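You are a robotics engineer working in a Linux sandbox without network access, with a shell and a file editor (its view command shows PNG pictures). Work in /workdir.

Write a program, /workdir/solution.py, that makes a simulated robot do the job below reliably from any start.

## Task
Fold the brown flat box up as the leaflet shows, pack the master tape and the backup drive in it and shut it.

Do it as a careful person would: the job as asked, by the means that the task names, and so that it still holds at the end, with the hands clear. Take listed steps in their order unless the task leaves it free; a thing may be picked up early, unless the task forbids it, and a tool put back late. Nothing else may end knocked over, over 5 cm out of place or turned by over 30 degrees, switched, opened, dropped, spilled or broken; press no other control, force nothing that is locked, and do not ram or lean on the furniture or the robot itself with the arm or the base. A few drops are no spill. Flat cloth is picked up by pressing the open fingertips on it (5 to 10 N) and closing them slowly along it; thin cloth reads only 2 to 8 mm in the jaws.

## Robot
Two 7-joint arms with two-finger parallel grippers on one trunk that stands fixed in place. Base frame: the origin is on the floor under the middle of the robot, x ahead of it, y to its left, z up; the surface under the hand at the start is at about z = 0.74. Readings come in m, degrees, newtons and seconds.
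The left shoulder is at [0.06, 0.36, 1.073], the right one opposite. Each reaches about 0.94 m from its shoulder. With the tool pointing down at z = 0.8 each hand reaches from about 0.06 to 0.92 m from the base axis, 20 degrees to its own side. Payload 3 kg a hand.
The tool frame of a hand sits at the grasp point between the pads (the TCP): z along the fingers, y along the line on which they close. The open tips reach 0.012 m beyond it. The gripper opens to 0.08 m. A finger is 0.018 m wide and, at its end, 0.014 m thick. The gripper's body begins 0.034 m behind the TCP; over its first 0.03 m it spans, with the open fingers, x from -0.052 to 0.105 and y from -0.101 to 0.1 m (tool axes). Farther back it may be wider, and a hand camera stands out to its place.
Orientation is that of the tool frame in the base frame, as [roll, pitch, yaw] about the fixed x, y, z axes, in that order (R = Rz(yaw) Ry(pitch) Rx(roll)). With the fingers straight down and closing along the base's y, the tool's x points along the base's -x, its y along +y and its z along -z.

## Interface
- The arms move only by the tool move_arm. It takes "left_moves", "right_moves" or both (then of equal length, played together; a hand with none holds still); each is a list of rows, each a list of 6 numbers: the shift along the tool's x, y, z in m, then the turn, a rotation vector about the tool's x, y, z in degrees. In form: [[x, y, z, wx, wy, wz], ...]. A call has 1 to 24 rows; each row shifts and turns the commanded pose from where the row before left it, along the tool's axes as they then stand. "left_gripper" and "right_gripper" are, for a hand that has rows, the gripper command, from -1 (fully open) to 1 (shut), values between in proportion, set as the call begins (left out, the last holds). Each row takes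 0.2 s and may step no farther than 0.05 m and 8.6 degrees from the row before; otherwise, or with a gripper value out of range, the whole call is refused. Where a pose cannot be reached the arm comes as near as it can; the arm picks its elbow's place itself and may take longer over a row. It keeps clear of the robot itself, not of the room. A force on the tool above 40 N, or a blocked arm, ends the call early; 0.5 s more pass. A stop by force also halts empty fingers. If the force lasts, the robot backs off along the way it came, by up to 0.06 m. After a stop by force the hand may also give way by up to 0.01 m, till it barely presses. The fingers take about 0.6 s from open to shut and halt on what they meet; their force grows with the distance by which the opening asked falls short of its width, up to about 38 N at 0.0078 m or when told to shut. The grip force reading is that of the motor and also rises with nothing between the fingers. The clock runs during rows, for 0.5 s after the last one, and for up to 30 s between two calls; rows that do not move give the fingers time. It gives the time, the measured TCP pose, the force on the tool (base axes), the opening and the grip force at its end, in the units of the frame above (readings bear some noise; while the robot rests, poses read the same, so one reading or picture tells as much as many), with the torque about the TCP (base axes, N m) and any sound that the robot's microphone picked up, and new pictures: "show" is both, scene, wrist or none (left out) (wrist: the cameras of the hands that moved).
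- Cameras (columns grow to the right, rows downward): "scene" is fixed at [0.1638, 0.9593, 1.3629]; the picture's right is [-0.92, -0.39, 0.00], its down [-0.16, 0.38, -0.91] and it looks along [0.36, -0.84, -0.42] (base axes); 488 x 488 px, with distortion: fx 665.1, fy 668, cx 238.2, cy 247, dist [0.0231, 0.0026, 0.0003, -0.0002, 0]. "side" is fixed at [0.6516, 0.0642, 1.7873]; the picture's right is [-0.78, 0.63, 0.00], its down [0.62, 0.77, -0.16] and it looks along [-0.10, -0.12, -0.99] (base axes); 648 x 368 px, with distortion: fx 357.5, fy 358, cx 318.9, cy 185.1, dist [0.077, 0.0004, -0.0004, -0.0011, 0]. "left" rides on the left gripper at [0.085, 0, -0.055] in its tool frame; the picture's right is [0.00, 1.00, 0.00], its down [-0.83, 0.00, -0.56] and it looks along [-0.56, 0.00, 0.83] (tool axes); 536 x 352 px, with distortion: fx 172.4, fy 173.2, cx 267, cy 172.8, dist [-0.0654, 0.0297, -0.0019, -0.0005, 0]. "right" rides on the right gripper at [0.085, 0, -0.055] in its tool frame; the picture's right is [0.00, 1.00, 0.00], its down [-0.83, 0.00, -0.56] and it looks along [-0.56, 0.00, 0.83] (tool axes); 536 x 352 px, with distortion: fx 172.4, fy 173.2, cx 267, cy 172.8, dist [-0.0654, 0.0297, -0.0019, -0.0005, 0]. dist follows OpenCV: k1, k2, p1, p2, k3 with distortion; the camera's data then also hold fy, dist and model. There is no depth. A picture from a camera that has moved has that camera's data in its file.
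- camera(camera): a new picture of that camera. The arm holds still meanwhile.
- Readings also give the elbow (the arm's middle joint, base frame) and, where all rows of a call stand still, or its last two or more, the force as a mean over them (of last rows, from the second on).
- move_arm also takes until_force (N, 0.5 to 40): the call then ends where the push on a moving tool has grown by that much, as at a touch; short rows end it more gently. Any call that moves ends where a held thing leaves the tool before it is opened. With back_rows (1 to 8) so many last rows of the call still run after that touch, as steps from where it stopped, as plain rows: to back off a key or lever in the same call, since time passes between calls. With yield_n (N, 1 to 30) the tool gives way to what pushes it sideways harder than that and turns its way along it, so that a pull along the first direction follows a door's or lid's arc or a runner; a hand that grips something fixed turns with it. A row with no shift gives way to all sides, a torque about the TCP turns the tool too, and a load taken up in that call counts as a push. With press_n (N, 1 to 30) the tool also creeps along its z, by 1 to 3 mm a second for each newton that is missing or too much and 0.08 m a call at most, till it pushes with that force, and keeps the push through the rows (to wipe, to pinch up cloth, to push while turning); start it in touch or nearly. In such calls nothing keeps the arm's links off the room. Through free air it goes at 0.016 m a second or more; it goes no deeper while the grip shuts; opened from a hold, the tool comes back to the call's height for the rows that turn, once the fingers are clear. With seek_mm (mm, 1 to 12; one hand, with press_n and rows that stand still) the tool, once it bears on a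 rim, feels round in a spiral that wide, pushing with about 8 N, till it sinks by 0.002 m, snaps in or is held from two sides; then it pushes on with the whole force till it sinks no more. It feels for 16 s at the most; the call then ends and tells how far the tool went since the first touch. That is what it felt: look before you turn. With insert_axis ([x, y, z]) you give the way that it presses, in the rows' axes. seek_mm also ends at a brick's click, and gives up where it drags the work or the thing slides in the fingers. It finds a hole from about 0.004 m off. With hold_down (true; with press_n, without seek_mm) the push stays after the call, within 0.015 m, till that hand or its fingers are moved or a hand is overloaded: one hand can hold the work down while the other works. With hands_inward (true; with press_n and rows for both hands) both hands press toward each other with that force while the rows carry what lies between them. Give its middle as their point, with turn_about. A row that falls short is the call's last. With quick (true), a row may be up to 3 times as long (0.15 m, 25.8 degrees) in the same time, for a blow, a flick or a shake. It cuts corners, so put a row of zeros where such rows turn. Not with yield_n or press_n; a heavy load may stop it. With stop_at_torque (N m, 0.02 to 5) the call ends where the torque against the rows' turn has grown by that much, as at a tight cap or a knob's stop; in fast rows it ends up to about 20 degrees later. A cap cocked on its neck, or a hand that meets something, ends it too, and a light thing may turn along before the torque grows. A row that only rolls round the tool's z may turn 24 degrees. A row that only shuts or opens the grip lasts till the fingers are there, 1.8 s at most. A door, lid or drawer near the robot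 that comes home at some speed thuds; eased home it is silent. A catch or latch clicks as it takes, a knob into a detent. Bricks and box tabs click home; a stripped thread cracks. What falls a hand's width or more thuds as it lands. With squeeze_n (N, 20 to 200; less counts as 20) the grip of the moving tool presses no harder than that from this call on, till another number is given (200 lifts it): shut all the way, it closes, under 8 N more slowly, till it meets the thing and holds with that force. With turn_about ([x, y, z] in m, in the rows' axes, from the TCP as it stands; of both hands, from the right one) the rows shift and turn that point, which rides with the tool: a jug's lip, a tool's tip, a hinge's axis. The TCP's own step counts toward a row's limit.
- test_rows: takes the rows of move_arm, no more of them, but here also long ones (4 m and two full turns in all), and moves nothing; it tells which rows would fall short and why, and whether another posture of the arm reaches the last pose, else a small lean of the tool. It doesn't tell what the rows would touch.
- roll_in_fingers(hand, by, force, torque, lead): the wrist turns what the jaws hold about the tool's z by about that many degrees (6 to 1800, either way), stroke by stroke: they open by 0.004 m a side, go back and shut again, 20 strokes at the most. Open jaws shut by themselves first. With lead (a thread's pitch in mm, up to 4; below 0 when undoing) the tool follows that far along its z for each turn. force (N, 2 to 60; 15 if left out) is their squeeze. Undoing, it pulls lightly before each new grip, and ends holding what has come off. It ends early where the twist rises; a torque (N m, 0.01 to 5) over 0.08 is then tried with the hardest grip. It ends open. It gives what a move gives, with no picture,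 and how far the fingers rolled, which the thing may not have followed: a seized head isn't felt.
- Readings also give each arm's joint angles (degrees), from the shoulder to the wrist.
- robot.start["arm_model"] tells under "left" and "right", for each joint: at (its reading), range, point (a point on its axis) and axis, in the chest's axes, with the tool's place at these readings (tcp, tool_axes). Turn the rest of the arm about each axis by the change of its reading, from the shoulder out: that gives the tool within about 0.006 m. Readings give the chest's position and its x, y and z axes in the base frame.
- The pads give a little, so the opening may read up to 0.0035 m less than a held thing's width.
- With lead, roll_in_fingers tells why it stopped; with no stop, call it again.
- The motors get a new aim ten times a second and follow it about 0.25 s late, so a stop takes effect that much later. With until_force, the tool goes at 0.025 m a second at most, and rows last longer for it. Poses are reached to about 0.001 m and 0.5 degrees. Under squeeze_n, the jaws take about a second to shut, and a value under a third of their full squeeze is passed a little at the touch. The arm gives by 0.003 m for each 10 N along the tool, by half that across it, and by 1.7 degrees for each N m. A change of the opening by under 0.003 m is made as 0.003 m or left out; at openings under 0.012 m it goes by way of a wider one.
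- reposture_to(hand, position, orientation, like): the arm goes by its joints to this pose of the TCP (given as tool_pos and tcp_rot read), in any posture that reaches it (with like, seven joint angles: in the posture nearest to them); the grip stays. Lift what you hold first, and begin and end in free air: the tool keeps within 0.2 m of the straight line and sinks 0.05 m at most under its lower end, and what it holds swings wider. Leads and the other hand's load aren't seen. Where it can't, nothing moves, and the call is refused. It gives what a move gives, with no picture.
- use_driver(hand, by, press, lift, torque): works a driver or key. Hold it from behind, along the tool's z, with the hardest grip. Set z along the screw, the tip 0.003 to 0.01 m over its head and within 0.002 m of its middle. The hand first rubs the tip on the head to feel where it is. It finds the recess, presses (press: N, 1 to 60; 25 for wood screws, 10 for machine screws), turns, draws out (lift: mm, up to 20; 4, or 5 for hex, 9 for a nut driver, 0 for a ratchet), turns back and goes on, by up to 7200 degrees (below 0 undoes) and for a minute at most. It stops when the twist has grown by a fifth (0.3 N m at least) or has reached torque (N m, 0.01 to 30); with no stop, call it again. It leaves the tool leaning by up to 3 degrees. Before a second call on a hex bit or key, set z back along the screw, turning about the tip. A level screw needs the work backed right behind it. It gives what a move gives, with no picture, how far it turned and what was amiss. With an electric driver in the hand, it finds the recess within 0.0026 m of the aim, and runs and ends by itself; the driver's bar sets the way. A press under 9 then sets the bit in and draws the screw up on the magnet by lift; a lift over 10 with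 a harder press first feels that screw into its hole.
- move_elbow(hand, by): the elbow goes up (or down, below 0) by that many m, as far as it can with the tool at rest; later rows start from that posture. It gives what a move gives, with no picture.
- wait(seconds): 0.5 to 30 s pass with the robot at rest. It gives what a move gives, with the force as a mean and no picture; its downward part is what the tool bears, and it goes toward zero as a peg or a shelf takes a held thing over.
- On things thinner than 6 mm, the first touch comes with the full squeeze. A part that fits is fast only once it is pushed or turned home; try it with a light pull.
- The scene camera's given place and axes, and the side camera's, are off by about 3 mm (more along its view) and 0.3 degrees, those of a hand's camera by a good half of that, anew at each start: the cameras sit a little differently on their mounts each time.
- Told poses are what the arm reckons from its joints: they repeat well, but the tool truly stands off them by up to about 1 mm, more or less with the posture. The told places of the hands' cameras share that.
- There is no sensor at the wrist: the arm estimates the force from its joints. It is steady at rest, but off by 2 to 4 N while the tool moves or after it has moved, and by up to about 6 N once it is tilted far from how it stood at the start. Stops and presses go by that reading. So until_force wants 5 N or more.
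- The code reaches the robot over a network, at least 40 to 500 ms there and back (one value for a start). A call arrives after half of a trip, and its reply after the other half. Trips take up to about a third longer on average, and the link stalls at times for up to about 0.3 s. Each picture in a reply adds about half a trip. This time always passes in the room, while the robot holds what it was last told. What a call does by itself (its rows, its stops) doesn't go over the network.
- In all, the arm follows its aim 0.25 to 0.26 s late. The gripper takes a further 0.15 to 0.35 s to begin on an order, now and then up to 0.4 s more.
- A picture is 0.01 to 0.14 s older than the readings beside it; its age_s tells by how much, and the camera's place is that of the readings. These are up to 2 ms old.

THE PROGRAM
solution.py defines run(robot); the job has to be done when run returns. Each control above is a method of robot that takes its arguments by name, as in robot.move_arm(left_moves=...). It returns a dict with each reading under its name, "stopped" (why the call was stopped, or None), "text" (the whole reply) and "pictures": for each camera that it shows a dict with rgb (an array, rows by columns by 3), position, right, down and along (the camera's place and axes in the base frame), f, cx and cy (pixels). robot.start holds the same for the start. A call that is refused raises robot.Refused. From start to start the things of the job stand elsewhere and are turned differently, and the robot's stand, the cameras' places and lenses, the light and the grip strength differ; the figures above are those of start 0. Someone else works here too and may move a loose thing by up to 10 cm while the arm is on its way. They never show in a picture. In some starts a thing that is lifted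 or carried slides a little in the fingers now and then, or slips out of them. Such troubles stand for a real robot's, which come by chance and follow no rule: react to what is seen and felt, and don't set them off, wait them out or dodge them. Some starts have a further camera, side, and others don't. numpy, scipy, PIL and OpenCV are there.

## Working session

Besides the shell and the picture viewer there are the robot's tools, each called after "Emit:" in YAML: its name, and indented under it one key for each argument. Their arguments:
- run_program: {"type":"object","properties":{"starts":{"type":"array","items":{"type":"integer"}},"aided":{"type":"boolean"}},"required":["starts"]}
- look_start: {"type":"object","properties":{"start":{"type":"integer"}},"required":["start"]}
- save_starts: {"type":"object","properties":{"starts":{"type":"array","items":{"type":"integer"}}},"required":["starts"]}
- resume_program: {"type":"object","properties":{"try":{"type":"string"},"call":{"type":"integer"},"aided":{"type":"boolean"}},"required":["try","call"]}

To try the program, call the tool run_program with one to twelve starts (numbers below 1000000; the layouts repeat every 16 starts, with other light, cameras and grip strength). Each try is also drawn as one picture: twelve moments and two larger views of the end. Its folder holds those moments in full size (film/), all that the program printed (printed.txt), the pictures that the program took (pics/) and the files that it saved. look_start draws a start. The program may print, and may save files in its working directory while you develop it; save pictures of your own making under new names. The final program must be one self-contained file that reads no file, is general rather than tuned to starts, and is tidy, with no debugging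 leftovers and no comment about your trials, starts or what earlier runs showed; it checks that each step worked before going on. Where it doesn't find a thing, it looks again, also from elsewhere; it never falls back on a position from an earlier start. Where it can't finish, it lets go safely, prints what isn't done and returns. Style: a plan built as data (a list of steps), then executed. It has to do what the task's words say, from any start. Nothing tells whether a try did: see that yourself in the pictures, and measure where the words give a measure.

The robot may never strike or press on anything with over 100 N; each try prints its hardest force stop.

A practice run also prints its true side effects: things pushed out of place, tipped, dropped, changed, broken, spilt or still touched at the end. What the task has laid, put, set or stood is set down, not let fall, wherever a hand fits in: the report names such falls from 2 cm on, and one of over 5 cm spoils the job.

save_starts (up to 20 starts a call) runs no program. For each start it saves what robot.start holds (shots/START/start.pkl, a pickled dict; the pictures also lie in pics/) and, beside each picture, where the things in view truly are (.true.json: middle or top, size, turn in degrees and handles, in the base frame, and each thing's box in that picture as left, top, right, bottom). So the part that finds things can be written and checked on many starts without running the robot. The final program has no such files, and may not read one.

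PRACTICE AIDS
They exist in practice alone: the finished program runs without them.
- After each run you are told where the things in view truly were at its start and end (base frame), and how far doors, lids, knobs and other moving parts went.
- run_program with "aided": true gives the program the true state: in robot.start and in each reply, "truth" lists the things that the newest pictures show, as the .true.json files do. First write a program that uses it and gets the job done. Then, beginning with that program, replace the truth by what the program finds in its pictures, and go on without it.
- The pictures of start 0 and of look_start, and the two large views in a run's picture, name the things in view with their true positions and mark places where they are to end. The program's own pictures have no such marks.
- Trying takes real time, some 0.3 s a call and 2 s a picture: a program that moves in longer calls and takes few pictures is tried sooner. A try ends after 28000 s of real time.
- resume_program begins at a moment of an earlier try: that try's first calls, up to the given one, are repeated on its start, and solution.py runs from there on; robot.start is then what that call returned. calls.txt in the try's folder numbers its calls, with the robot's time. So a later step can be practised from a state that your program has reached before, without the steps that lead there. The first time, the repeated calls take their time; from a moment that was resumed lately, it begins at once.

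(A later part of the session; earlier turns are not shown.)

View /workdir/tmp/leaf.png

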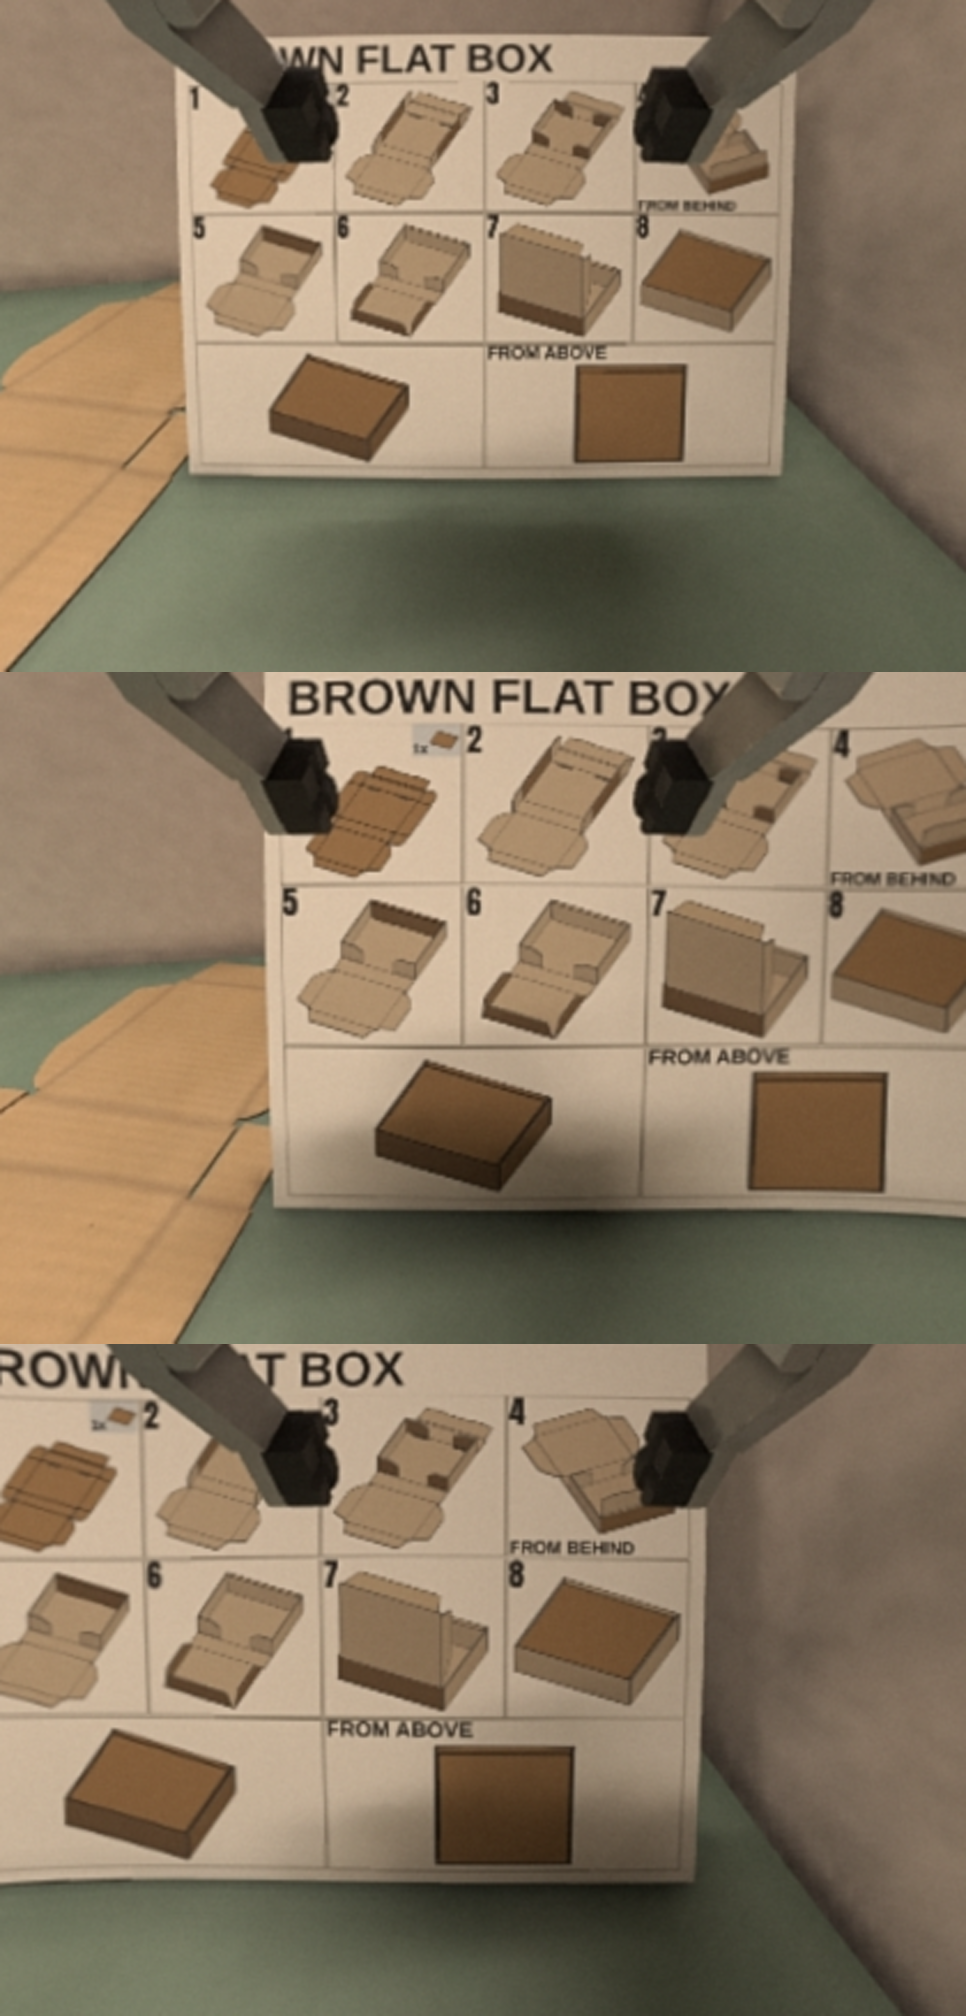

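View /workdir/tmp/m_side.png

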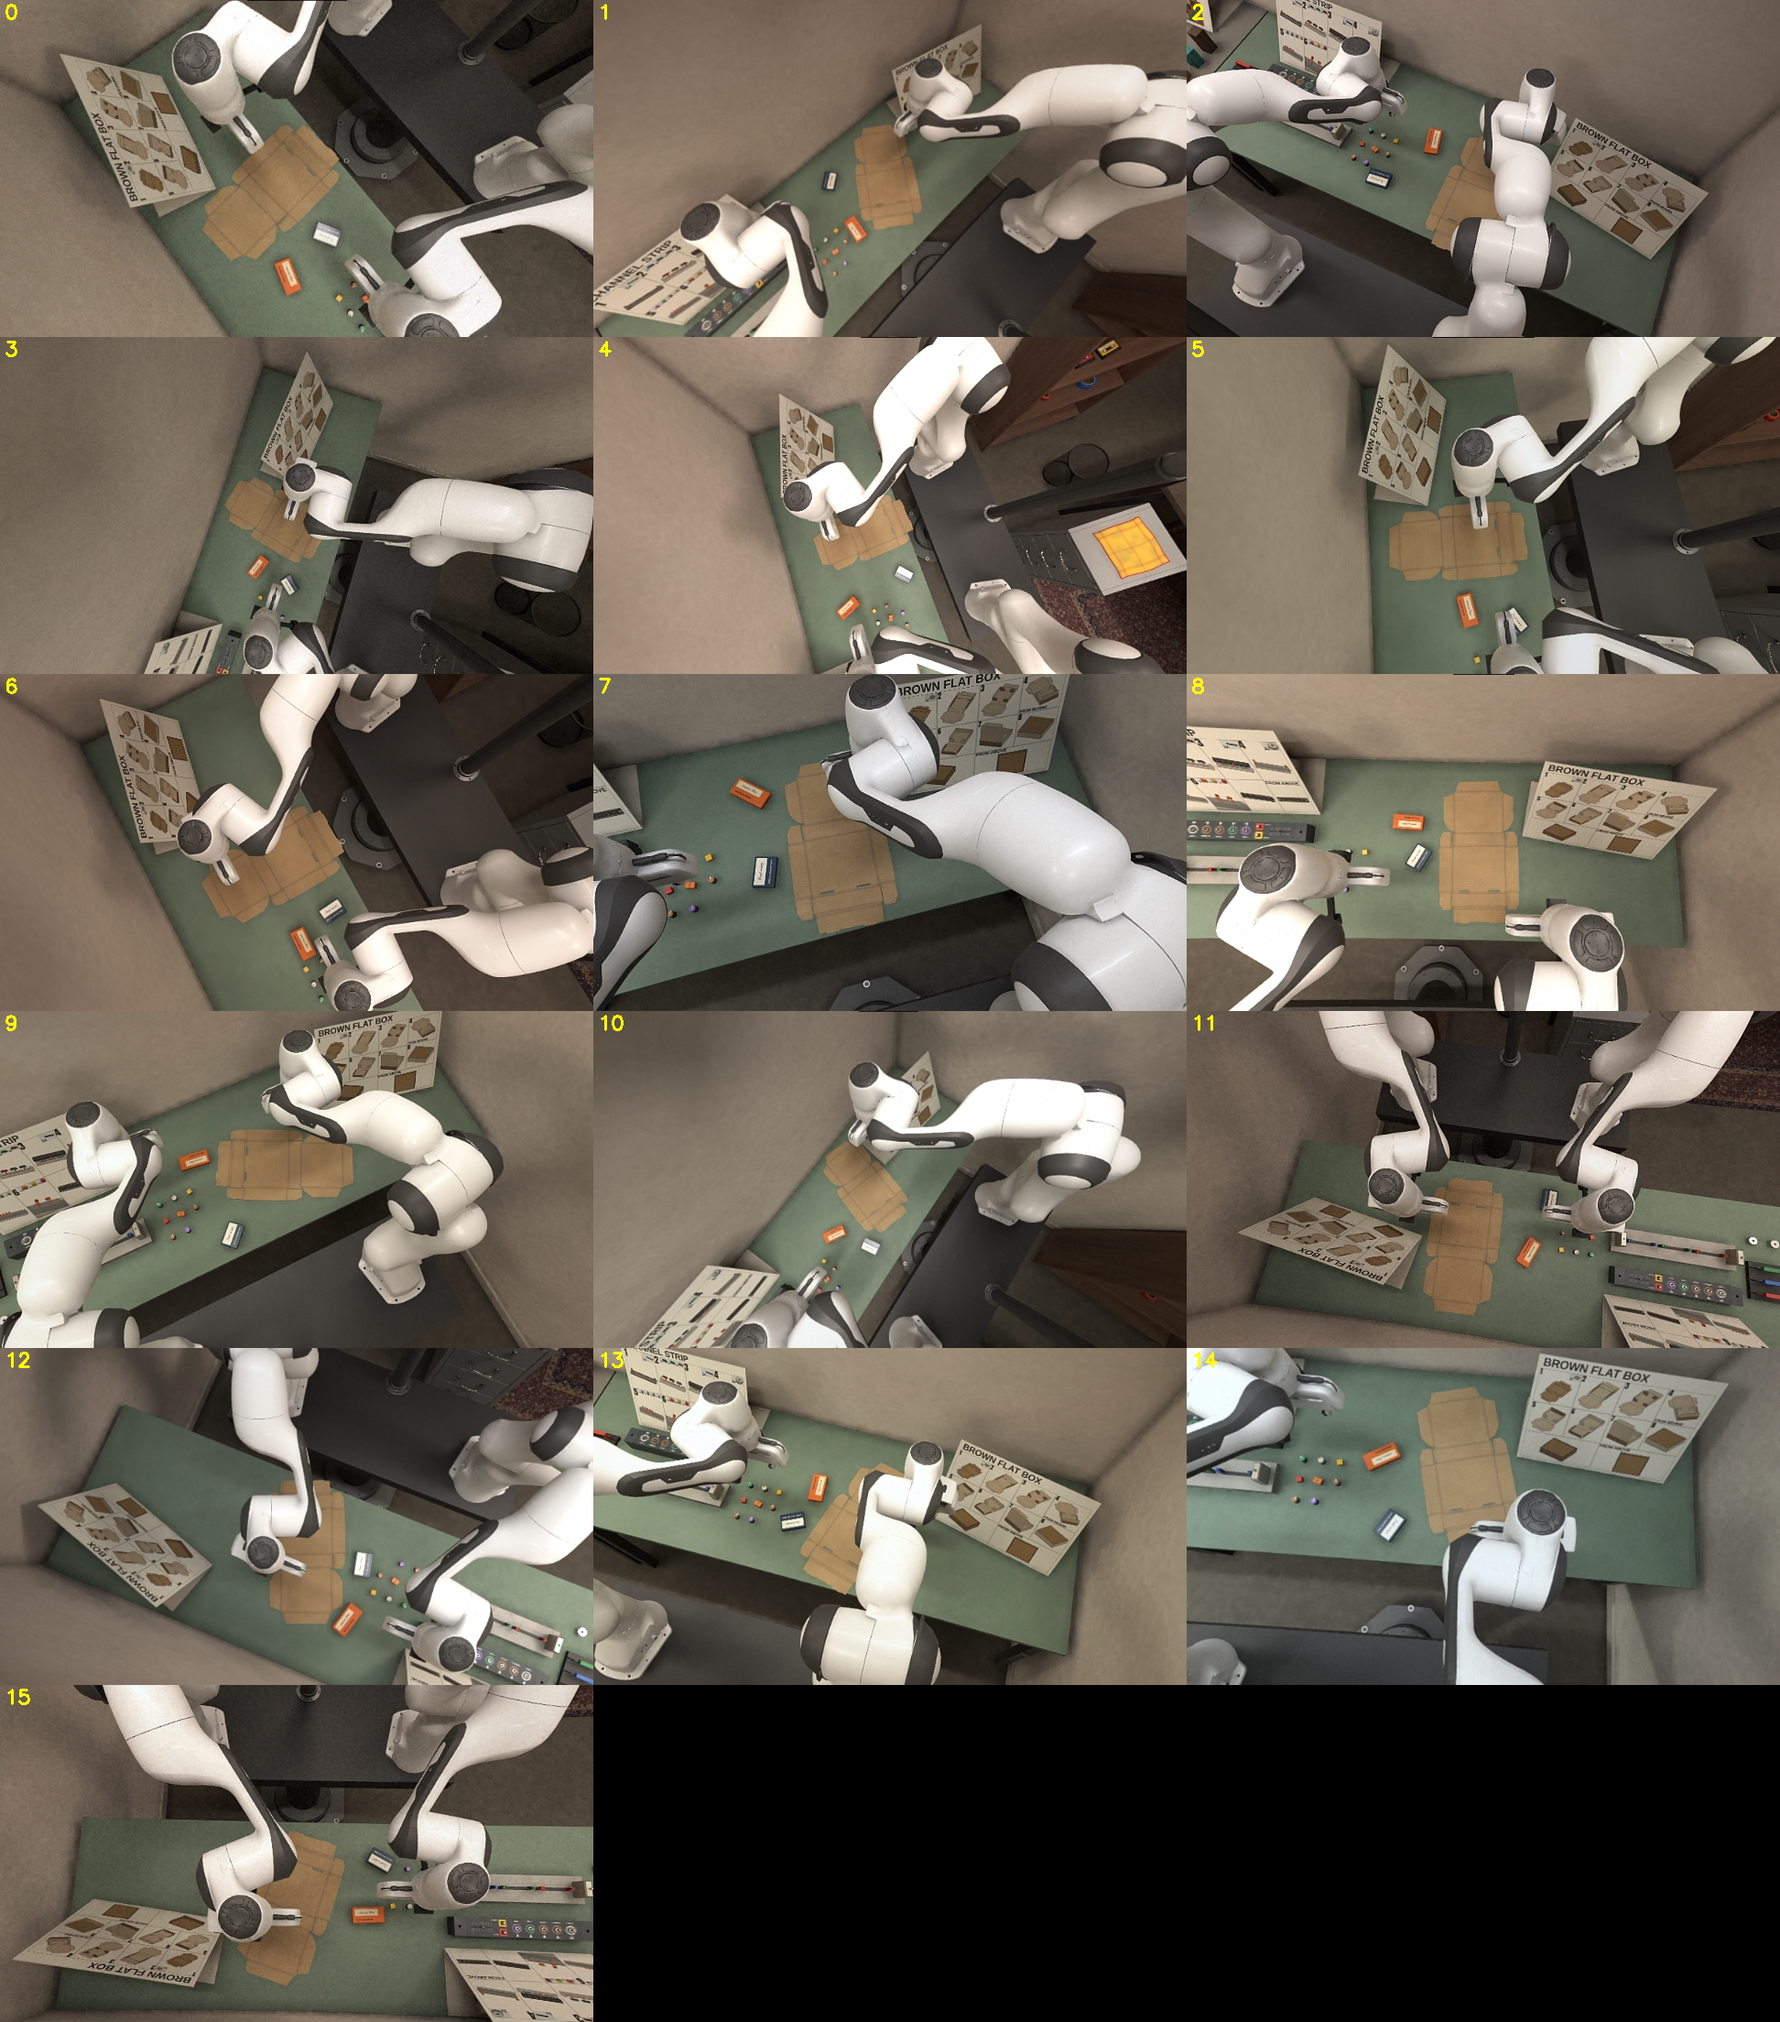

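```bash
cd /workdir; cat tmp/maps.py; python3 - <<'E'
import json,glob,pickle
names=set()
for s in range(16):
    T={}
    for f in sorted(glob.glob(f'/workdir/shots/{s}/pics/*.true.json')):
        d=json.load(open(f))
        for t in (d if isinstance(d,list) else d.get('things',d)):
            names.add(t['name'])
            T.setdefault(t['name'],t)
    o=[s]
    for n in T:
        if n in('brown flat box','master tape','backup drive') or 'leaflet' in n:
            t=T[n]; o.append((n[:8],t.get('centre',t.get('top'))[:2],t.get('yaw')))
    print(*o)
print(sorted(names))
E
```

```text
import pickle,cv2,numpy as np,glob,json
def proj(c,P):
    d=P-c['position']; x=d@c['right']/(d@c['along']); y=d@c['down']/(d@c['along']); r2=x*x+y*y; k=c['dist']; g=1+k[0]*r2+k[1]*r2*r2
    return c['cx']+c['f']*(x*g+2*k[2]*x*y+k[3]*(r2+2*x*x)), c['cy']+c['fy']*(y*g+k[2]*(r2+2*y*y)+2*k[3]*x*y)
s=0.0025; ims=[]
for st in range(16):
    S=pickle.load(open(f'shots/{st}/start.pkl','rb')); c=S['pictures']['side']
    X,Y=np.meshgrid(np.arange(1.1,0.15,-s),np.arange(0.45,-0.65,-s),indexing='ij')
    P=np.dstack([X,Y,X*0+0.742])
    x,y=proj(c,P); im=cv2.remap(c['rgb'][:,:,::-1].copy(),x.astype('f4'),y.astype('f4'),cv2.INTER_CUBIC)
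    im=np.clip(im*1.3,0,255).astype('u1')
    for u in range(2,11):
        for v in range(-6,5):
            cv2.circle(im,(int((0.45-v/10)/s),int((1.1-u/10)/s)),3 if (u,v)==(5,0) else 1,(255,0,0),-1)
    cv2.putText(im,str(st),(5,20),0,0.7,(0,255,255),2); ims.append(im)
cv2.imwrite('tmp/a.png',np.vstack([np.hstack(ims[i:i+4]) for i in range(0,16,4)]))
0 ('brown fl', [0.578, -0.058], -84.0) ('master t', [0.588, 0.163], -59.0) ('backup d', [0.759, 0.183], 74.0)
1 ('brown fl', [0.517, -0.051], -124.0) ('master t', [0.708, 0.113], 129.0) ('backup d', [0.48, 0.165], -7.0)
2 ('brown fl', [0.469, -0.132], -87.0) ('master t', [0.426, 0.209], 96.0) ('backup d', [0.634, 0.104], -165.0)
3 ('brown fl', [0.509, -0.211], -103.0) ('master t', [0.421, 0.037], -40.0) ('backup d', [0.578, 0.004], -110.0)
4 ('brown fl', [0.399, -0.129], -87.0) ('master t', [0.345, 0.124], 133.0) ('backup d', [0.634, 0.172], -158.0)
5 ('brown fl', [0.533, -0.095], -93.0) ('master t', [0.445, 0.182], 120.0) ('backup d', [0.591, 0.129], 99.0)
6 ('brown fl', [0.502, -0.024], -88.0) ('master t', [0.464, 0.205], -174.0) ('backup d', [0.598, 0.25], 88.0)
7 ('brown fl', [0.533, -0.047], -93.0) ('master t', [0.555, 0.146], -15.0) ('backup d', [0.78, 0.147], -132.0)
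8 ('brown fl', [0.581, -0.195], -88.0) ('master t', [0.615, 0.003], -29.0) ('backup d', [0.731, 0.043], 87.0)
9 ('brown fl', [0.508, -0.149], 153.0) ('master t', [0.33, 0.054], -43.0) ('backup d', [0.626, 0.068], 83.0)
10 ('brown fl', [0.53, -0.04], -106.0) ('master t', [0.394, 0.157], 11.0) ('backup d', [0.562, 0.208], 60.0) ('leaflet', [0.63, -0.42], -98.0)
11 ('brown fl', [0.541, -0.073], -88.0) ('master t', [0.408, 0.219], -4.0) ('backup d', [0.604, 0.164], -24.0)
12 ('brown fl', [0.426, -0.099], -68.0) ('master t', [0.457, 0.114], -167.0) ('backup d', [0.639, 0.129], 164.0)
13 ('brown fl', [0.485, -0.162], -105.0) ('master t', [0.49, 0.045], 116.0) ('backup d', [0.63, 0.005], -174.0)
14 ('brown fl', [0.599, -0.245], -76.0) ('master t', [0.457, -0.038], 150.0) ('backup d', [0.657, 0.011], 121.0)
15 ('brown fl', [0.522, -0.026], -107.0) ('master t', [0.433, 0.242], -119.0) ('backup d', [0.608, 0.198], 93.0)
['backup drive', 'brown flat box', 'brown flat box back wall', 'brown flat box front wall', 'brown flat box inner wall', 'brown flat box inside', 'brown flat box left back ear', 'brown flat box left front ear', 'brown flat box left lid wing', 'brown flat box left side', 'brown flat box lid', 'brown flat box lid flap', 'brown flat box right back ear', 'brown flat box right front ear', 'brown flat box right lid wing', 'brown flat box right side', 'brown flat box wall top', 'brown strip knob', 'green strip knob', 'leaflet', 'master tape', 'orange fader cap', 'purple strip knob', 'red key cap', 'white strip knob', 'yellow key cap']
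```

```bash
cd /workdir; python3 tmp/maps.py; python3 - <<'E'
import pickle,numpy as np
np.set_printoptions(precision=4,suppress=True,linewidth=200)
S=pickle.load(open('/workdir/shots/0/start.pkl','rb'))
print(S.keys())
print(S['arm_model'])
E
```

```text
dict_keys(['stopped', 'text', 'time_s', 'left_tool_pos', 'left_tcp_rot', 'left_force', 'left_torque', 'left_grip_width', 'left_grip_force', 'left_joint angles', 'left_elbow', 'right_tool_pos', 'right_tcp_rot', 'right_force', 'right_torque', 'right_grip_width', 'right_grip_force', 'right_joint angles', 'right_elbow', 'chest position', 'chest axes', 'pictures', 'arm_model'])
{'left': {'at': [2.87, 1.82, 3.45, 122.62, -0.1, 55.55, 6.44], 'range': [[-164.0, 164.0], [-99.0, 99.0], [-164.0, 164.0], [6.0, 174.0], [-164.0, 164.0], [-33.0, 179.0], [-209.0, 119.0]], 'point': [[0.06, 0.36, 0.0], [0.06, 0.36, 0.0], [0.07, 0.3595, 0.3158], [0.152, 0.3504, 0.3132], [0.5131, 0.3102, 0.1642], [0.5131, 0.3102, 0.1642], [0.6006, 0.3004, 0.0572]], 'axis': [[0.0, 0.0, -1.0], [0.05, 0.9987, 0.0], [-0.0316, 0.0016, -0.9995], [0.11, 0.9939, -0.0019], [-0.8197, 0.0918, 0.5654], [0.111, 0.9938, -0.0004], [-0.0003, 0.0004, 1.0]], 'slides': [False, False, False, False, False, False, False], 'tcp': [0.6006, 0.3003, -0.0428], 'tool_axes': [[-1.0, -0.0012, -0.0003], [-0.0012, 1.0, -0.0004], [0.0003, -0.0004, -1.0]]}, 'right': {'at': [11.46, 4.91, 5.26, 112.58, -0.47, 62.53, 16.85], 'range': [[-164.0, 164.0], [-99.0, 99.0], [-164.0, 164.0], [6.0, 174.0], [-164.0, 164.0], [-33.0, 179.0], [-209.0, 119.0]], 'point': [[0.06, -0.36, 0.0], [0.06, -0.36, 0.0], [0.0865, -0.3546, 0.3148], [0.1653, -0.331, 0.3078], [0.5278, -0.2214, 0.2039], [0.5278, -0.2214, 0.2039], [0.612, -0.1957, 0.0969]], 'axis': [[0.0, 0.0, 1.0], [-0.1986, 0.9801, 0.0], [0.084, 0.017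, 0.9963], [-0.2873, 0.9578, 0.0078], [0.8488, 0.2583, -0.4613], [-0.2909, 0.9568, 0.0006], [-0.0002, 0.0006, -1.0]], 'slides': [False, False, False, False, False, False, False], 'tcp': [0.612, -0.1957, -0.0031], 'tool_axes': [[-1.0, -0.0011, 0.0002], [-0.0011, 1.0, 0.0006], [-0.0002, 0.0006, -1.0]]}}
```

View /workdir/tmp/a.png

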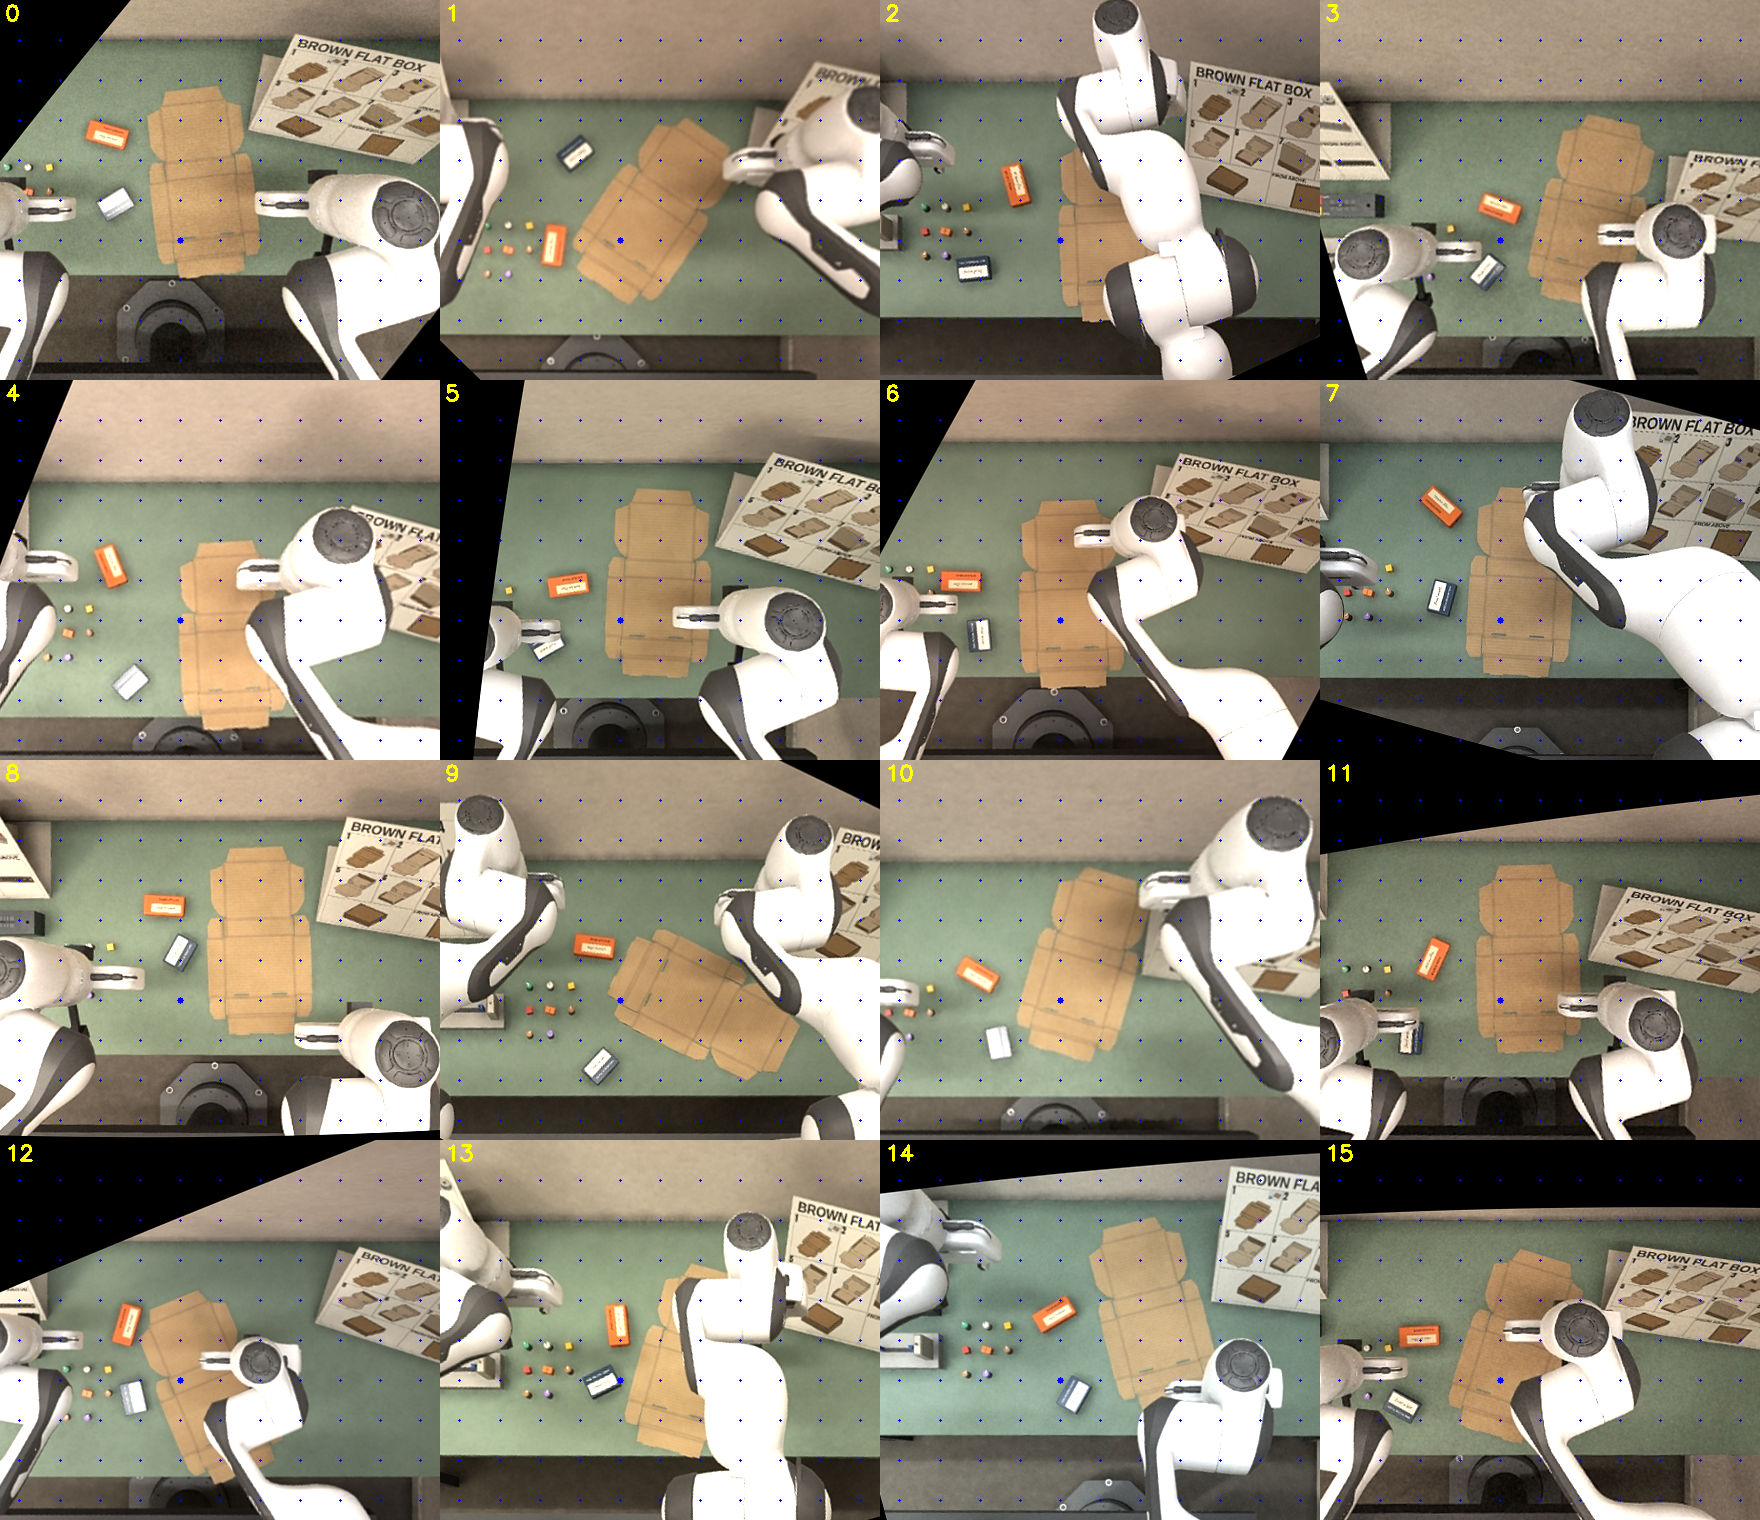

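```bash
cd /workdir; cat > dev/lib1.py <<'E'
import numpy as np, cv2, math, pickle
from scipy.spatial.transform import Rotation as Rot
np.set_printoptions(precision=1, suppress=True, linewidth=200)
TABLE = 740.0
TIP = (0, 0, 12)
def A(*v): return np.array(v, float)
def Rz(a): return Rot.from_euler('z', a, degrees=True).as_matrix()
def sind(a): return math.sin(math.radians(a))
def cosd(a): return math.cos(math.radians(a))
def wrap(a): return (a+180) % 360-180
def turn(az, lean=(0, 0)):
    """tool axes: camera towards azimuth az, the wrist leaning by lean = (deg towards +x, deg towards +y)"""
    return Rot.from_rotvec([-lean[1], lean[0], 0], degrees=True).as_matrix()@Rz(az)@np.diag([1., -1, -1])
def unturn(R, mid):
    up = -R[:, 2]; h = math.hypot(up[0], up[1])
    lean = up[:2]/h*math.degrees(math.atan2(h, up[2])) if h > 1e-9 else np.zeros(2)
    x = Rot.from_rotvec([lean[1], -lean[0], 0], degrees=True).apply(R[:, 0])
    return mid+wrap(math.degrees(math.atan2(x[1], x[0]))-mid), lean
class Frame:
    def __init__(s, x, y, yaw): s.o = A(x, y, TABLE); s.yaw = yaw; s.R = Rz(yaw)
    def pose(s, p, az, lean=(0, 0), at=TIP):
        R = s.R@turn(az, lean)
        return s.o+s.R@A(*p)-R@A(*at), R
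    def inv(s, p): return s.R.T@(A(*p)-s.o)
WORLD = Frame(0, 0, 0)
class Hand:
    def __init__(s, bot, name, mid): s.bot = bot; s.name = name; s.mid = mid; s.sync()
    def read(s, k): return s.bot.last[s.name+'_'+k]
    def meas(s): return A(*s.read('tool_pos'))*1000, Rot.from_euler('xyz', s.read('tcp_rot'), degrees=True).as_matrix()
    @property
    def width(s): return s.read('grip_width')*1000
    def sync(s): s.p, s.R = s.meas()
    def rows(s, poses, step, deg):
        p, R = s.p, s.R; out = []
        for q, Q in poses:
            a0, l0 = unturn(R, s.mid); a1, l1 = unturn(Q, s.mid); p0 = p
            n = max(1, math.ceil(max(np.linalg.norm(q-p)/step, math.hypot(a1-a0, np.linalg.norm(l1-l0))/deg)-1e-6))
            for i in range(1, n+1):
                u = i/n; p1 = p0+(q-p0)*u; R1 = turn(a0+(a1-a0)*u, l0+(l1-l0)*u)
                out.append([float(v) for v in np.r_[R.T@(p1-p)/1000, Rot.from_matrix(R.T@R1).as_rotvec(degrees=True)]]); p, R = p1, R1
        return out
    def call(s, rows, w=None, **kw):
        kw[s.name+'_moves'] = rows
        if w is not None: kw[s.name+'_gripper'] = float(1-w/40)
        s.bot.last = s.bot.r.move_arm(**kw); s.bot.n += 1
        if s.bot.last['stopped'] and 'until_force' not in kw: log('  STOP', s.name, s.bot.n, s.bot.last['stopped'][:150])
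        for l in s.bot.last['text'].split('\n'):
            if 'sound' in l or 'heard' in l or 'click' in l: log('  SND', s.bot.n, l[:100])
        return s.bot.last['stopped']
    def go(s, *poses, step=40, deg=7.5, w=None, **kw):
        rows = s.rows(poses, step, deg)
        for i in range(0, len(rows), 24):
            if s.call(rows[i:i+24], w, **kw): s.sync(); return False
        s.p, s.R = poses[-1]
        return True
    def free(s, *poses, **kw):
        ok = s.go(*poses, **kw); p, R = s.meas()
        e = np.linalg.norm(p-s.p); er = np.degrees(Rot.from_matrix(R.T@s.R).magnitude())
        if e > 1.5 or er > 1:
            s.sync(); ok = s.go(poses[-1]); p, R = s.meas(); e2 = np.linalg.norm(p-poses[-1][0])
            if e2 > 1.5: log('  OFF', s.name, s.bot.n, round(e, 1), round(er, 1), round(e2, 1)); s.sync()
        return ok
    def grip(s, w, n=1, **kw): return s.call([[0]*6]*n, w, **kw)
    def shift(s, d, **kw): return s.go((s.p+A(*d), s.R), **kw)
    def axis(s): return [float(v) for v in s.R.T@A(0, 0, -1)]
    def press(s, n, rows=5, w=None, **kw):
        r = s.call([[0]*6]*rows, w, press_n=n, insert_axis=s.axis(), **kw); s.sync(); return r
    def up(s, z, **kw): return s.free((A(s.p[0], s.p[1], TABLE+z), s.R), **kw)
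    def over(s, pose, z=130, **kw):
        z += TABLE; q, Q = pose; wp = []
        if s.p[2] < z-2: wp.append((A(s.p[0], s.p[1], z), s.R))
        wp.append((A(q[0], q[1], max(z, q[2])), Q))
        if q[2] < z-1: wp.append(pose)
        return s.free(*wp, **kw)
class Bot:
    def __init__(s, robot):
        s.r = robot; s.last = robot.start; s.n = 0
        s.L = Hand(s, 'left', 90); s.R = Hand(s, 'right', 270)
    def cam(s, c):
        r = s.r.camera(camera=c); s.n += 1; s.truth = r.get('truth', []); return r['pictures'][c]
LOG = open('log.txt', 'w')
def log(*a): print(*a, file=LOG, flush=True)
SHORT = {'right side':'RS','left side':'LS','right back ear':'RBE','left back ear':'LBE','right front ear':'RFE','left front ear':'LFE','back wall':'BW','lid':'LID','lid flap':'LF','right lid wing':'RW','left lid wing':'LW','front wall':'FW','wall top':'WT','inner wall':'IW'}
def look(b, cam='side', tag=''):
    b.cam(cam); o = []; X = None
    for t in b.truth:
        n = t['name']
        if n == 'brown flat box':
            X = Frame(t['centre'][0]*1000, t['centre'][1]*1000, t['yaw']); o.append('box %d %d y%g t%g' % (*X.o[:2], X.yaw, t['tilt']))
        elif n[15:] in SHORT and abs(t['now']) > .5: o.append('%s=%.0f' % (SHORT[n[15:]], t['now']))
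    ax = [t['pivot'] for t in b.truth if 'pivot' in t]
    log('LOOK', b.n, tag, *o)
    return X
def st(h, X, tag='', at=TIP):
    p, R = h.meas()
    log(h.bot.n, tag, h.name[0], 'p', X.inv(p+R@A(*at)), 'F', X.R.T@A(*h.read('force')), 'w%.1f' % h.width)
def park(h):
    s = 1 if h.name == 'left' else -1
    h.over(WORLD.pose((400, s*270-60, 230), 180), z=150)
def land(h, X, p, az, lean=(0, 0), w=0, n=20, at=TIP, z=130, hold=True):
    p = A(*p)
    h.over(X.pose(p+(0, 0, 14), az, lean, at), z=z, w=w)
    h.go(X.pose(p+(0, 0, -6), az, lean, at), step=3, until_force=6)
    h.press(n, **({'hold_down': True} if hold else {})); st(h, X, 'land', at)
E
cat > dev/e4.py <<'E'
def run(robot):
    b = Bot(robot); L, R = b.L, b.R
    X = look(b)
    land(R, X, (0, 40, 3), -90, w=80, n=12)
    G = Frame(500, -40, -90)
    p, Q = G.pose((0, 40, 3), -90); p[2] = R.p[2]
    R.go((p, Q), step=10, deg=2, press_n=12, insert_axis=R.axis()); R.sync(); st(R, G, 'drag')
    R.up(60)
    X = look(b)
    log(b.last['text'])
E
cd dev; cat lib1.py e4.py > ../solution.py
```

```text
(no output)
```

Emit:
run_program:
  starts: [0]
  aided: true

```text
start 0: the program ran to its end; ended at 10 s after 8 calls; force stops 0; side effects: none; picture: runs/017_start0/film.png
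truly, at the start (base frame, m): brown flat box middle [0.578, -0.058, 0.741], turned -84.0 degrees; master tape middle [0.588, 0.163, 0.748], turned -59.0 degrees; brown flat box inside top [0.58, -0.058, 0.743], turned -84.0 degrees; backup drive middle [0.759, 0.183, 0.749], turned 74.0 degrees; brown strip knob middle [0.618, 0.326, 0.749], turned -80.0 degrees; orange fader cap middle [0.618, 0.378, 0.748], turned -105.0 degrees; yellow key cap middle [0.678, 0.326, 0.747], turned -78.0 degrees; purple strip knob middle [0.558, 0.378, 0.749], turned -110.0 degrees; white strip knob middle [0.678, 0.378, 0.749], turned -65.0 degrees; red key cap middle [0.618, 0.43, 0.747], turned -78.0 degrees; brown strip knob middle [0.558, 0.43, 0.749], turned -125.0 degrees; green strip knob middle [0.678, 0.43, 0.749], turned -45.0 degrees; brown flat box right side middle [0.59, -0.166, 0.741], turned to 0.0 degrees (shut 90.0, open 0.0); brown flat box right back ear middle [0.687, -0.154, 0.741], turned to 0.0 degrees (shut 90.0, open 0.0); brown flat box right front ear middle [0.49, -0.177, 0.741], turned to -0.0 degrees (shut 90.0, open 0.0); brown flat box back wall middle [0.676, -0.047, 0.741], turned to -0.0 degrees (shut 90.0, open 0.0)
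truly, at the end (base frame, m): brown flat box middle [0.507, -0.043, 0.741], turned -87.0 degrees; master tape middle [0.588, 0.163, 0.748], turned -59.0 degrees; brown flat box inside top [0.509, -0.043, 0.743], turned -87.0 degrees; backup drive middle [0.759, 0.183, 0.749], turned 74.0 degrees; brown flat box back wall middle [0.605, -0.039, 0.742], turned to 0.0 degrees (shut 90.0, open 0.0); brown flat box left side middle [0.502, 0.065, 0.742], turned to 0.2 degrees (shut 90.0, open 0.0); brown flat box right side middle [0.512, -0.151, 0.742], turned to 0.2 degrees (shut 90.0, open 0.0); brown flat box left back ear middle [0.6, 0.069, 0.742], turned to 0.3 degrees (shut 90.0, open 0.0); brown flat box right back ear middle [0.609, -0.146, 0.742], turned to 0.2 degrees (shut 90.0, open 0.0); brown flat box front wall middle [0.409, -0.047, 0.742], turned to 0.1 degrees (shut 90.0, open 0.0); brown flat box lid middle [0.698, -0.034, 0.742], turned to -0.1 degrees (shut 90.0, open 0.0); brown flat box wall top middle [0.384, -0.048, 0.742], turned to -0.0 degrees (shut 90.0, open 0.0); brown flat box left front ear middle [0.402, 0.06, 0.742], turned to -0.0 degrees (shut 90.0, open 0.0); brown flat box right front ear middle [0.412, -0.155, 0.742], turned to -0.0 degrees (shut 90.0, open 0.0); brown flat box inner wall middle [0.36, -0.05, 0.742], turned to -0.0 degrees (shut 90.0, open 0.0); brown flat box left lid wing middle [0.697, 0.064, 0.742], turned to 0.0 degrees (shut 90.0, open 0.0)
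truly, parts that move: brown flat box right side turns from 90 (shut) to 0 (open) degrees: 0 at the start, 0 to 0.2 on the way, 0.2 at the end; brown flat box right back ear turns from 90 (shut) to 0 (open) degrees: 0 at the start, 0 to 0.2 on the way, 0.2 at the end; brown flat box right front ear turns from 90 (shut) to 0 (open) degrees: -0 at the start, -0 to -0 on the way, -0 at the end; brown flat box back wall turns from 90 (shut) to 0 (open) degrees: -0 at the start, -0 to 0.1 on the way, 0 at the end; brown flat box left side turns from 90 (shut) to 0 (open) degrees: 0 at the start, 0 to 0.2 on the way, 0.2 at the end; brown flat box left back ear turns from 90 (shut) to 0 (open) degrees: 0 at the start, 0 to 0.3 on the way, 0.3 at the end; brown flat box front wall turns from 90 (shut) to 0 (open) degrees: -0 at the start, -0 to 0.1 on the way, 0.1 at the end; brown flat box lid turns from 90 (shut) to 0 (open) degrees: 0 at the start, -0.1 to 0 on the way, -0.1 at the end
```

```bash
cd /workdir; cat $(ls -d runs/* | tail -1)/log.txt
```

```text
LOOK 1  box 578 -58 y-84 t0
4 land r p [-0.2 40.7  3.3] F [ 0.9 -2.7 11.4] w80.1
5 drag r p [-0.6 43.2  3.1] F [0. 6. 7.] w80.1
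LOOK 8  box 507 -43 y-87 t0
time_s: 10.2
left_tool_pos: [0.6005, 0.3006, 1.0303]
left_tcp_rot: [180.0, 0.0, -179.9]
left_force: [0.2, 0.1, 0.6]
left_torque: [-0.06, 0.2, -0.1]
left_grip_width: 0.0801
left_grip_force: 0.0
left_joint angles: [2.9, 1.8, 3.4, 122.6, -0.1, 55.6, 6.5]
left_elbow: [0.152, 0.3501, 1.3861]
right_tool_pos: [0.5434, -0.0393, 0.8005]
right_tcp_rot: [180.0, 0.5, 180.0]
right_force: [-1.4, -0.9, -3.0]
right_torque: [0.06, 0.0, 0.0]
right_grip_width: 0.0801
right_grip_force: 0.1
right_joint angles: [27.4, 30.9, 5.8, 120.2, -6.6, 28.8, 38.3]
right_elbow: [0.263, -0.245, 1.3021]
right joints allow a turn about the tool's z of: [120.0, -280.0]
chest position: [-0.0001, 0.0, 1.0728]
chest axes: [[1.0, 0.0, 0.0], [0.0, 1.0, 0.0], [0.0, 0.0, 1.0]]
```

```bash
cd /workdir; cat > dev/s1.py <<'E'
def vec(az): return A(cosd(az), sind(az), 0)
def drag(b, G):
    h = b.R
    for i in range(3):
        X = look(b)
        if np.linalg.norm(X.o-G.o) < 6 and abs(X.yaw-G.yaw) < 3: break
        land(h, X, (0, 40, 3), -90, w=80, n=14, hold=False, z=60)
        p, Q = G.pose((0, 38, 3), -90); p[2] = h.p[2]
        h.go((p, Q), step=8, deg=2, press_n=14, insert_axis=h.axis()); h.sync()
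        h.up(60)
def pry(b, h, X, edge, out, az, roll=26):
    d = vec(out)
    land(h, X, A(*edge, 1.5)-d*36, az, d[:2]*1.7, w=80, n=18, hold=False)
    h.press(18, 3, w=72); st(h, X, 'closed')
    s = -np.sign(h.R[:, 1]@X.R@d)      # tool y of the inner finger
    n = 10
    h.call([[0, 0, 0, -s*roll/n*-1 if 0 else 0, 0, 0]]*0+[[0, 0, 0, s*roll/n, 0, 0]]*n, 0, turn_about=[0, s*h.width/2000, .012], squeeze_n=20, press_n=20, insert_axis=h.axis()); h.sync()
    st(h, X, 'rolled'); log(unturn(X.R.T@h.R, 0)); look(b)
    j = -s*h.R[:, 1]; w = h.width
    for k in (1, 2):
        h.shift(j*4+A(0, 0, 2), w=min(80, w+8*k)); st(h, X, 'open')
    h.shift(j*(80-h.width)/2+X.R@d*8+A(0, 0, 12), w=80); st(h, X, 'off')
    h.up(130)
def overfold(b, h, g, X, s):
    land(g, X, (-s*30, 0, 3), 90+s*90, (-s*28, 0), n=22, at=(9, 0, 12))
    az = 90-s*90; ln = (s*22, 0); c = (-9, 0, 12)
    h.over(X.pose((s*138, 0, 9), az, ln, c), w=0)
    for x, z in ((120, 9), (100, 20), (88, 27), (70, 27), (62, 22)):
        h.go(X.pose((s*x, 0, z), az, ln, c), step=6); st(h, X, 'push', c)
    look(b)
    h.go(X.pose((s*80, 0, 45), az, ln, c), X.pose((s*110, 0, 70), az, ln, c), step=10)
    h.over(X.pose((s*150, 0, 130), az, ln, c))
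    g.up(130)
def run(robot):
    b = Bot(robot); L, R = b.L, b.R
    G = Frame(505, -45, -90)
    drag(b, G)
    X = look(b); log('== dragged', b.n)
    pry(b, R, X, (129.5, 0), 0, -90); park(R); X = look(b); log('== pry R', b.n)
    pry(b, L, X, (-129.5, 0), 180, -90); park(L); X = look(b); log('== pry L', b.n)
E
sed -i 's/\[\[0, 0, 0, -s\*roll\/n\*-1 if 0 else 0, 0, 0\]\]\*0+//' dev/s1.py; cd dev; cat lib1.py s1.py > ../solution.py; python3 - <<'E'
import numpy as np
from scipy.spatial.transform import Rotation as Rot
# rolling by +a about tool x: where does the wrist (-z) go, in tool y?
print(Rot.from_euler('x',10,degrees=True).apply([0,0,-1]))
E
```

```text
[ 0.          0.17364818 -0.98480775]
```

Emit:
run_program:
  starts: [0]
  aided: true

```text
start 0: the program ran to its end; ended at 46 s after 35 calls; force stops 1, the hardest at 40 N; side effects: none; picture: runs/018_start0/film.png
truly, at the start (base frame, m): brown flat box middle [0.578, -0.058, 0.741], turned -84.0 degrees; master tape middle [0.588, 0.163, 0.748], turned -59.0 degrees; brown flat box inside top [0.58, -0.058, 0.743], turned -84.0 degrees; backup drive middle [0.759, 0.183, 0.749], turned 74.0 degrees; brown strip knob middle [0.618, 0.326, 0.749], turned -80.0 degrees; orange fader cap middle [0.618, 0.378, 0.748], turned -105.0 degrees; yellow key cap middle [0.678, 0.326, 0.747], turned -78.0 degrees; purple strip knob middle [0.558, 0.378, 0.749], turned -110.0 degrees; white strip knob middle [0.678, 0.378, 0.749], turned -65.0 degrees; red key cap middle [0.618, 0.43, 0.747], turned -78.0 degrees; brown strip knob middle [0.558, 0.43, 0.749], turned -125.0 degrees; green strip knob middle [0.678, 0.43, 0.749], turned -45.0 degrees; brown flat box right side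 middle [0.59, -0.166, 0.741], turned to 0.0 degrees (shut 90.0, open 0.0); brown flat box right back ear middle [0.687, -0.154, 0.741], turned to 0.0 degrees (shut 90.0, open 0.0); brown flat box right front ear middle [0.49, -0.177, 0.741], turned to -0.0 degrees (shut 90.0, open 0.0); brown flat box back wall middle [0.676, -0.047, 0.741], turned to -0.0 degrees (shut 90.0, open 0.0)
truly, at the end (base frame, m): brown flat box middle [0.512, -0.047, 0.742], turned -89.0 degrees; master tape middle [0.588, 0.163, 0.748], turned -59.0 degrees; brown flat box inside top [0.514, -0.047, 0.743], turned -89.0 degrees; backup drive middle [0.759, 0.183, 0.749], turned 74.0 degrees; brown flat box left front ear middle [0.41, 0.058, 0.748], turned to -0.0 degrees (shut 90.0, open 0.0); brown flat box right front ear middle [0.415, -0.157, 0.742], turned to 0.0 degrees (shut 90.0, open 0.0); brown flat box left side middle [0.51, 0.06, 0.748], turned to 16.9 degrees (shut 90.0, open 0.0); brown flat box right side middle [0.515, -0.155, 0.742], turned to 1.1 degrees (shut 90.0, open 0.0); purple strip knob middle [0.558, 0.378, 0.749], turned -110.0 degrees; brown strip knob middle [0.618, 0.326, 0.749], turned -80.0 degrees; brown flat box left back ear middle [0.607, 0.062, 0.748], turned to 0.2 degrees (shut 90.0, open 0.0); brown flat box front wall middle [0.414, -0.049, 0.742], turned to 0.1 degrees (shut 90.0, open 0.0); brown flat box wall top middle [0.389, -0.05, 0.742], turned to -0.0 degrees (shut 90.0, open 0.0); brown flat box inner wall middle [0.365, -0.051, 0.742], turned to -0.0 degrees (shut 90.0, open 0.0); brown strip knob middle [0.558, 0.43, 0.749], turned -125.0 degrees; orange fader cap middle [0.618, 0.378, 0.748], turned -105.0 degrees
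truly, parts that move: brown flat box right side turns from 90 (shut) to 0 (open) degrees: 0 at the start, 0 to 1.3 on the way, 1.1 at the end; brown flat box right back ear turns from 90 (shut) to 0 (open) degrees: 0 at the start, 0 to 0.2 on the way, 0.2 at the end; brown flat box right front ear turns from 90 (shut) to 0 (open) degrees: -0 at the start, -0 to -0 on the way, 0 at the end; brown flat box back wall turns from 90 (shut) to 0 (open) degrees: -0 at the start, -0 to 0.1 on the way, 0 at the end; brown flat box left side turns from 90 (shut) to 0 (open) degrees: 0 at the start, 0 to 16.9 on the way, 16.9 at the end; brown flat box left back ear turns from 90 (shut) to 0 (open) degrees: 0 at the start, 0 to 0.3 on the way, 0.2 at the end; brown flat box front wall turns from 90 (shut) to 0 (open) degrees: -0 at the start, -0 to 0.1 on the way, 0.1 at the end; brown flat box lid turns from 90 (shut) to 0 (open) degrees: 0 at the start, -0.1 to 0 on the way, -0 at the end
```

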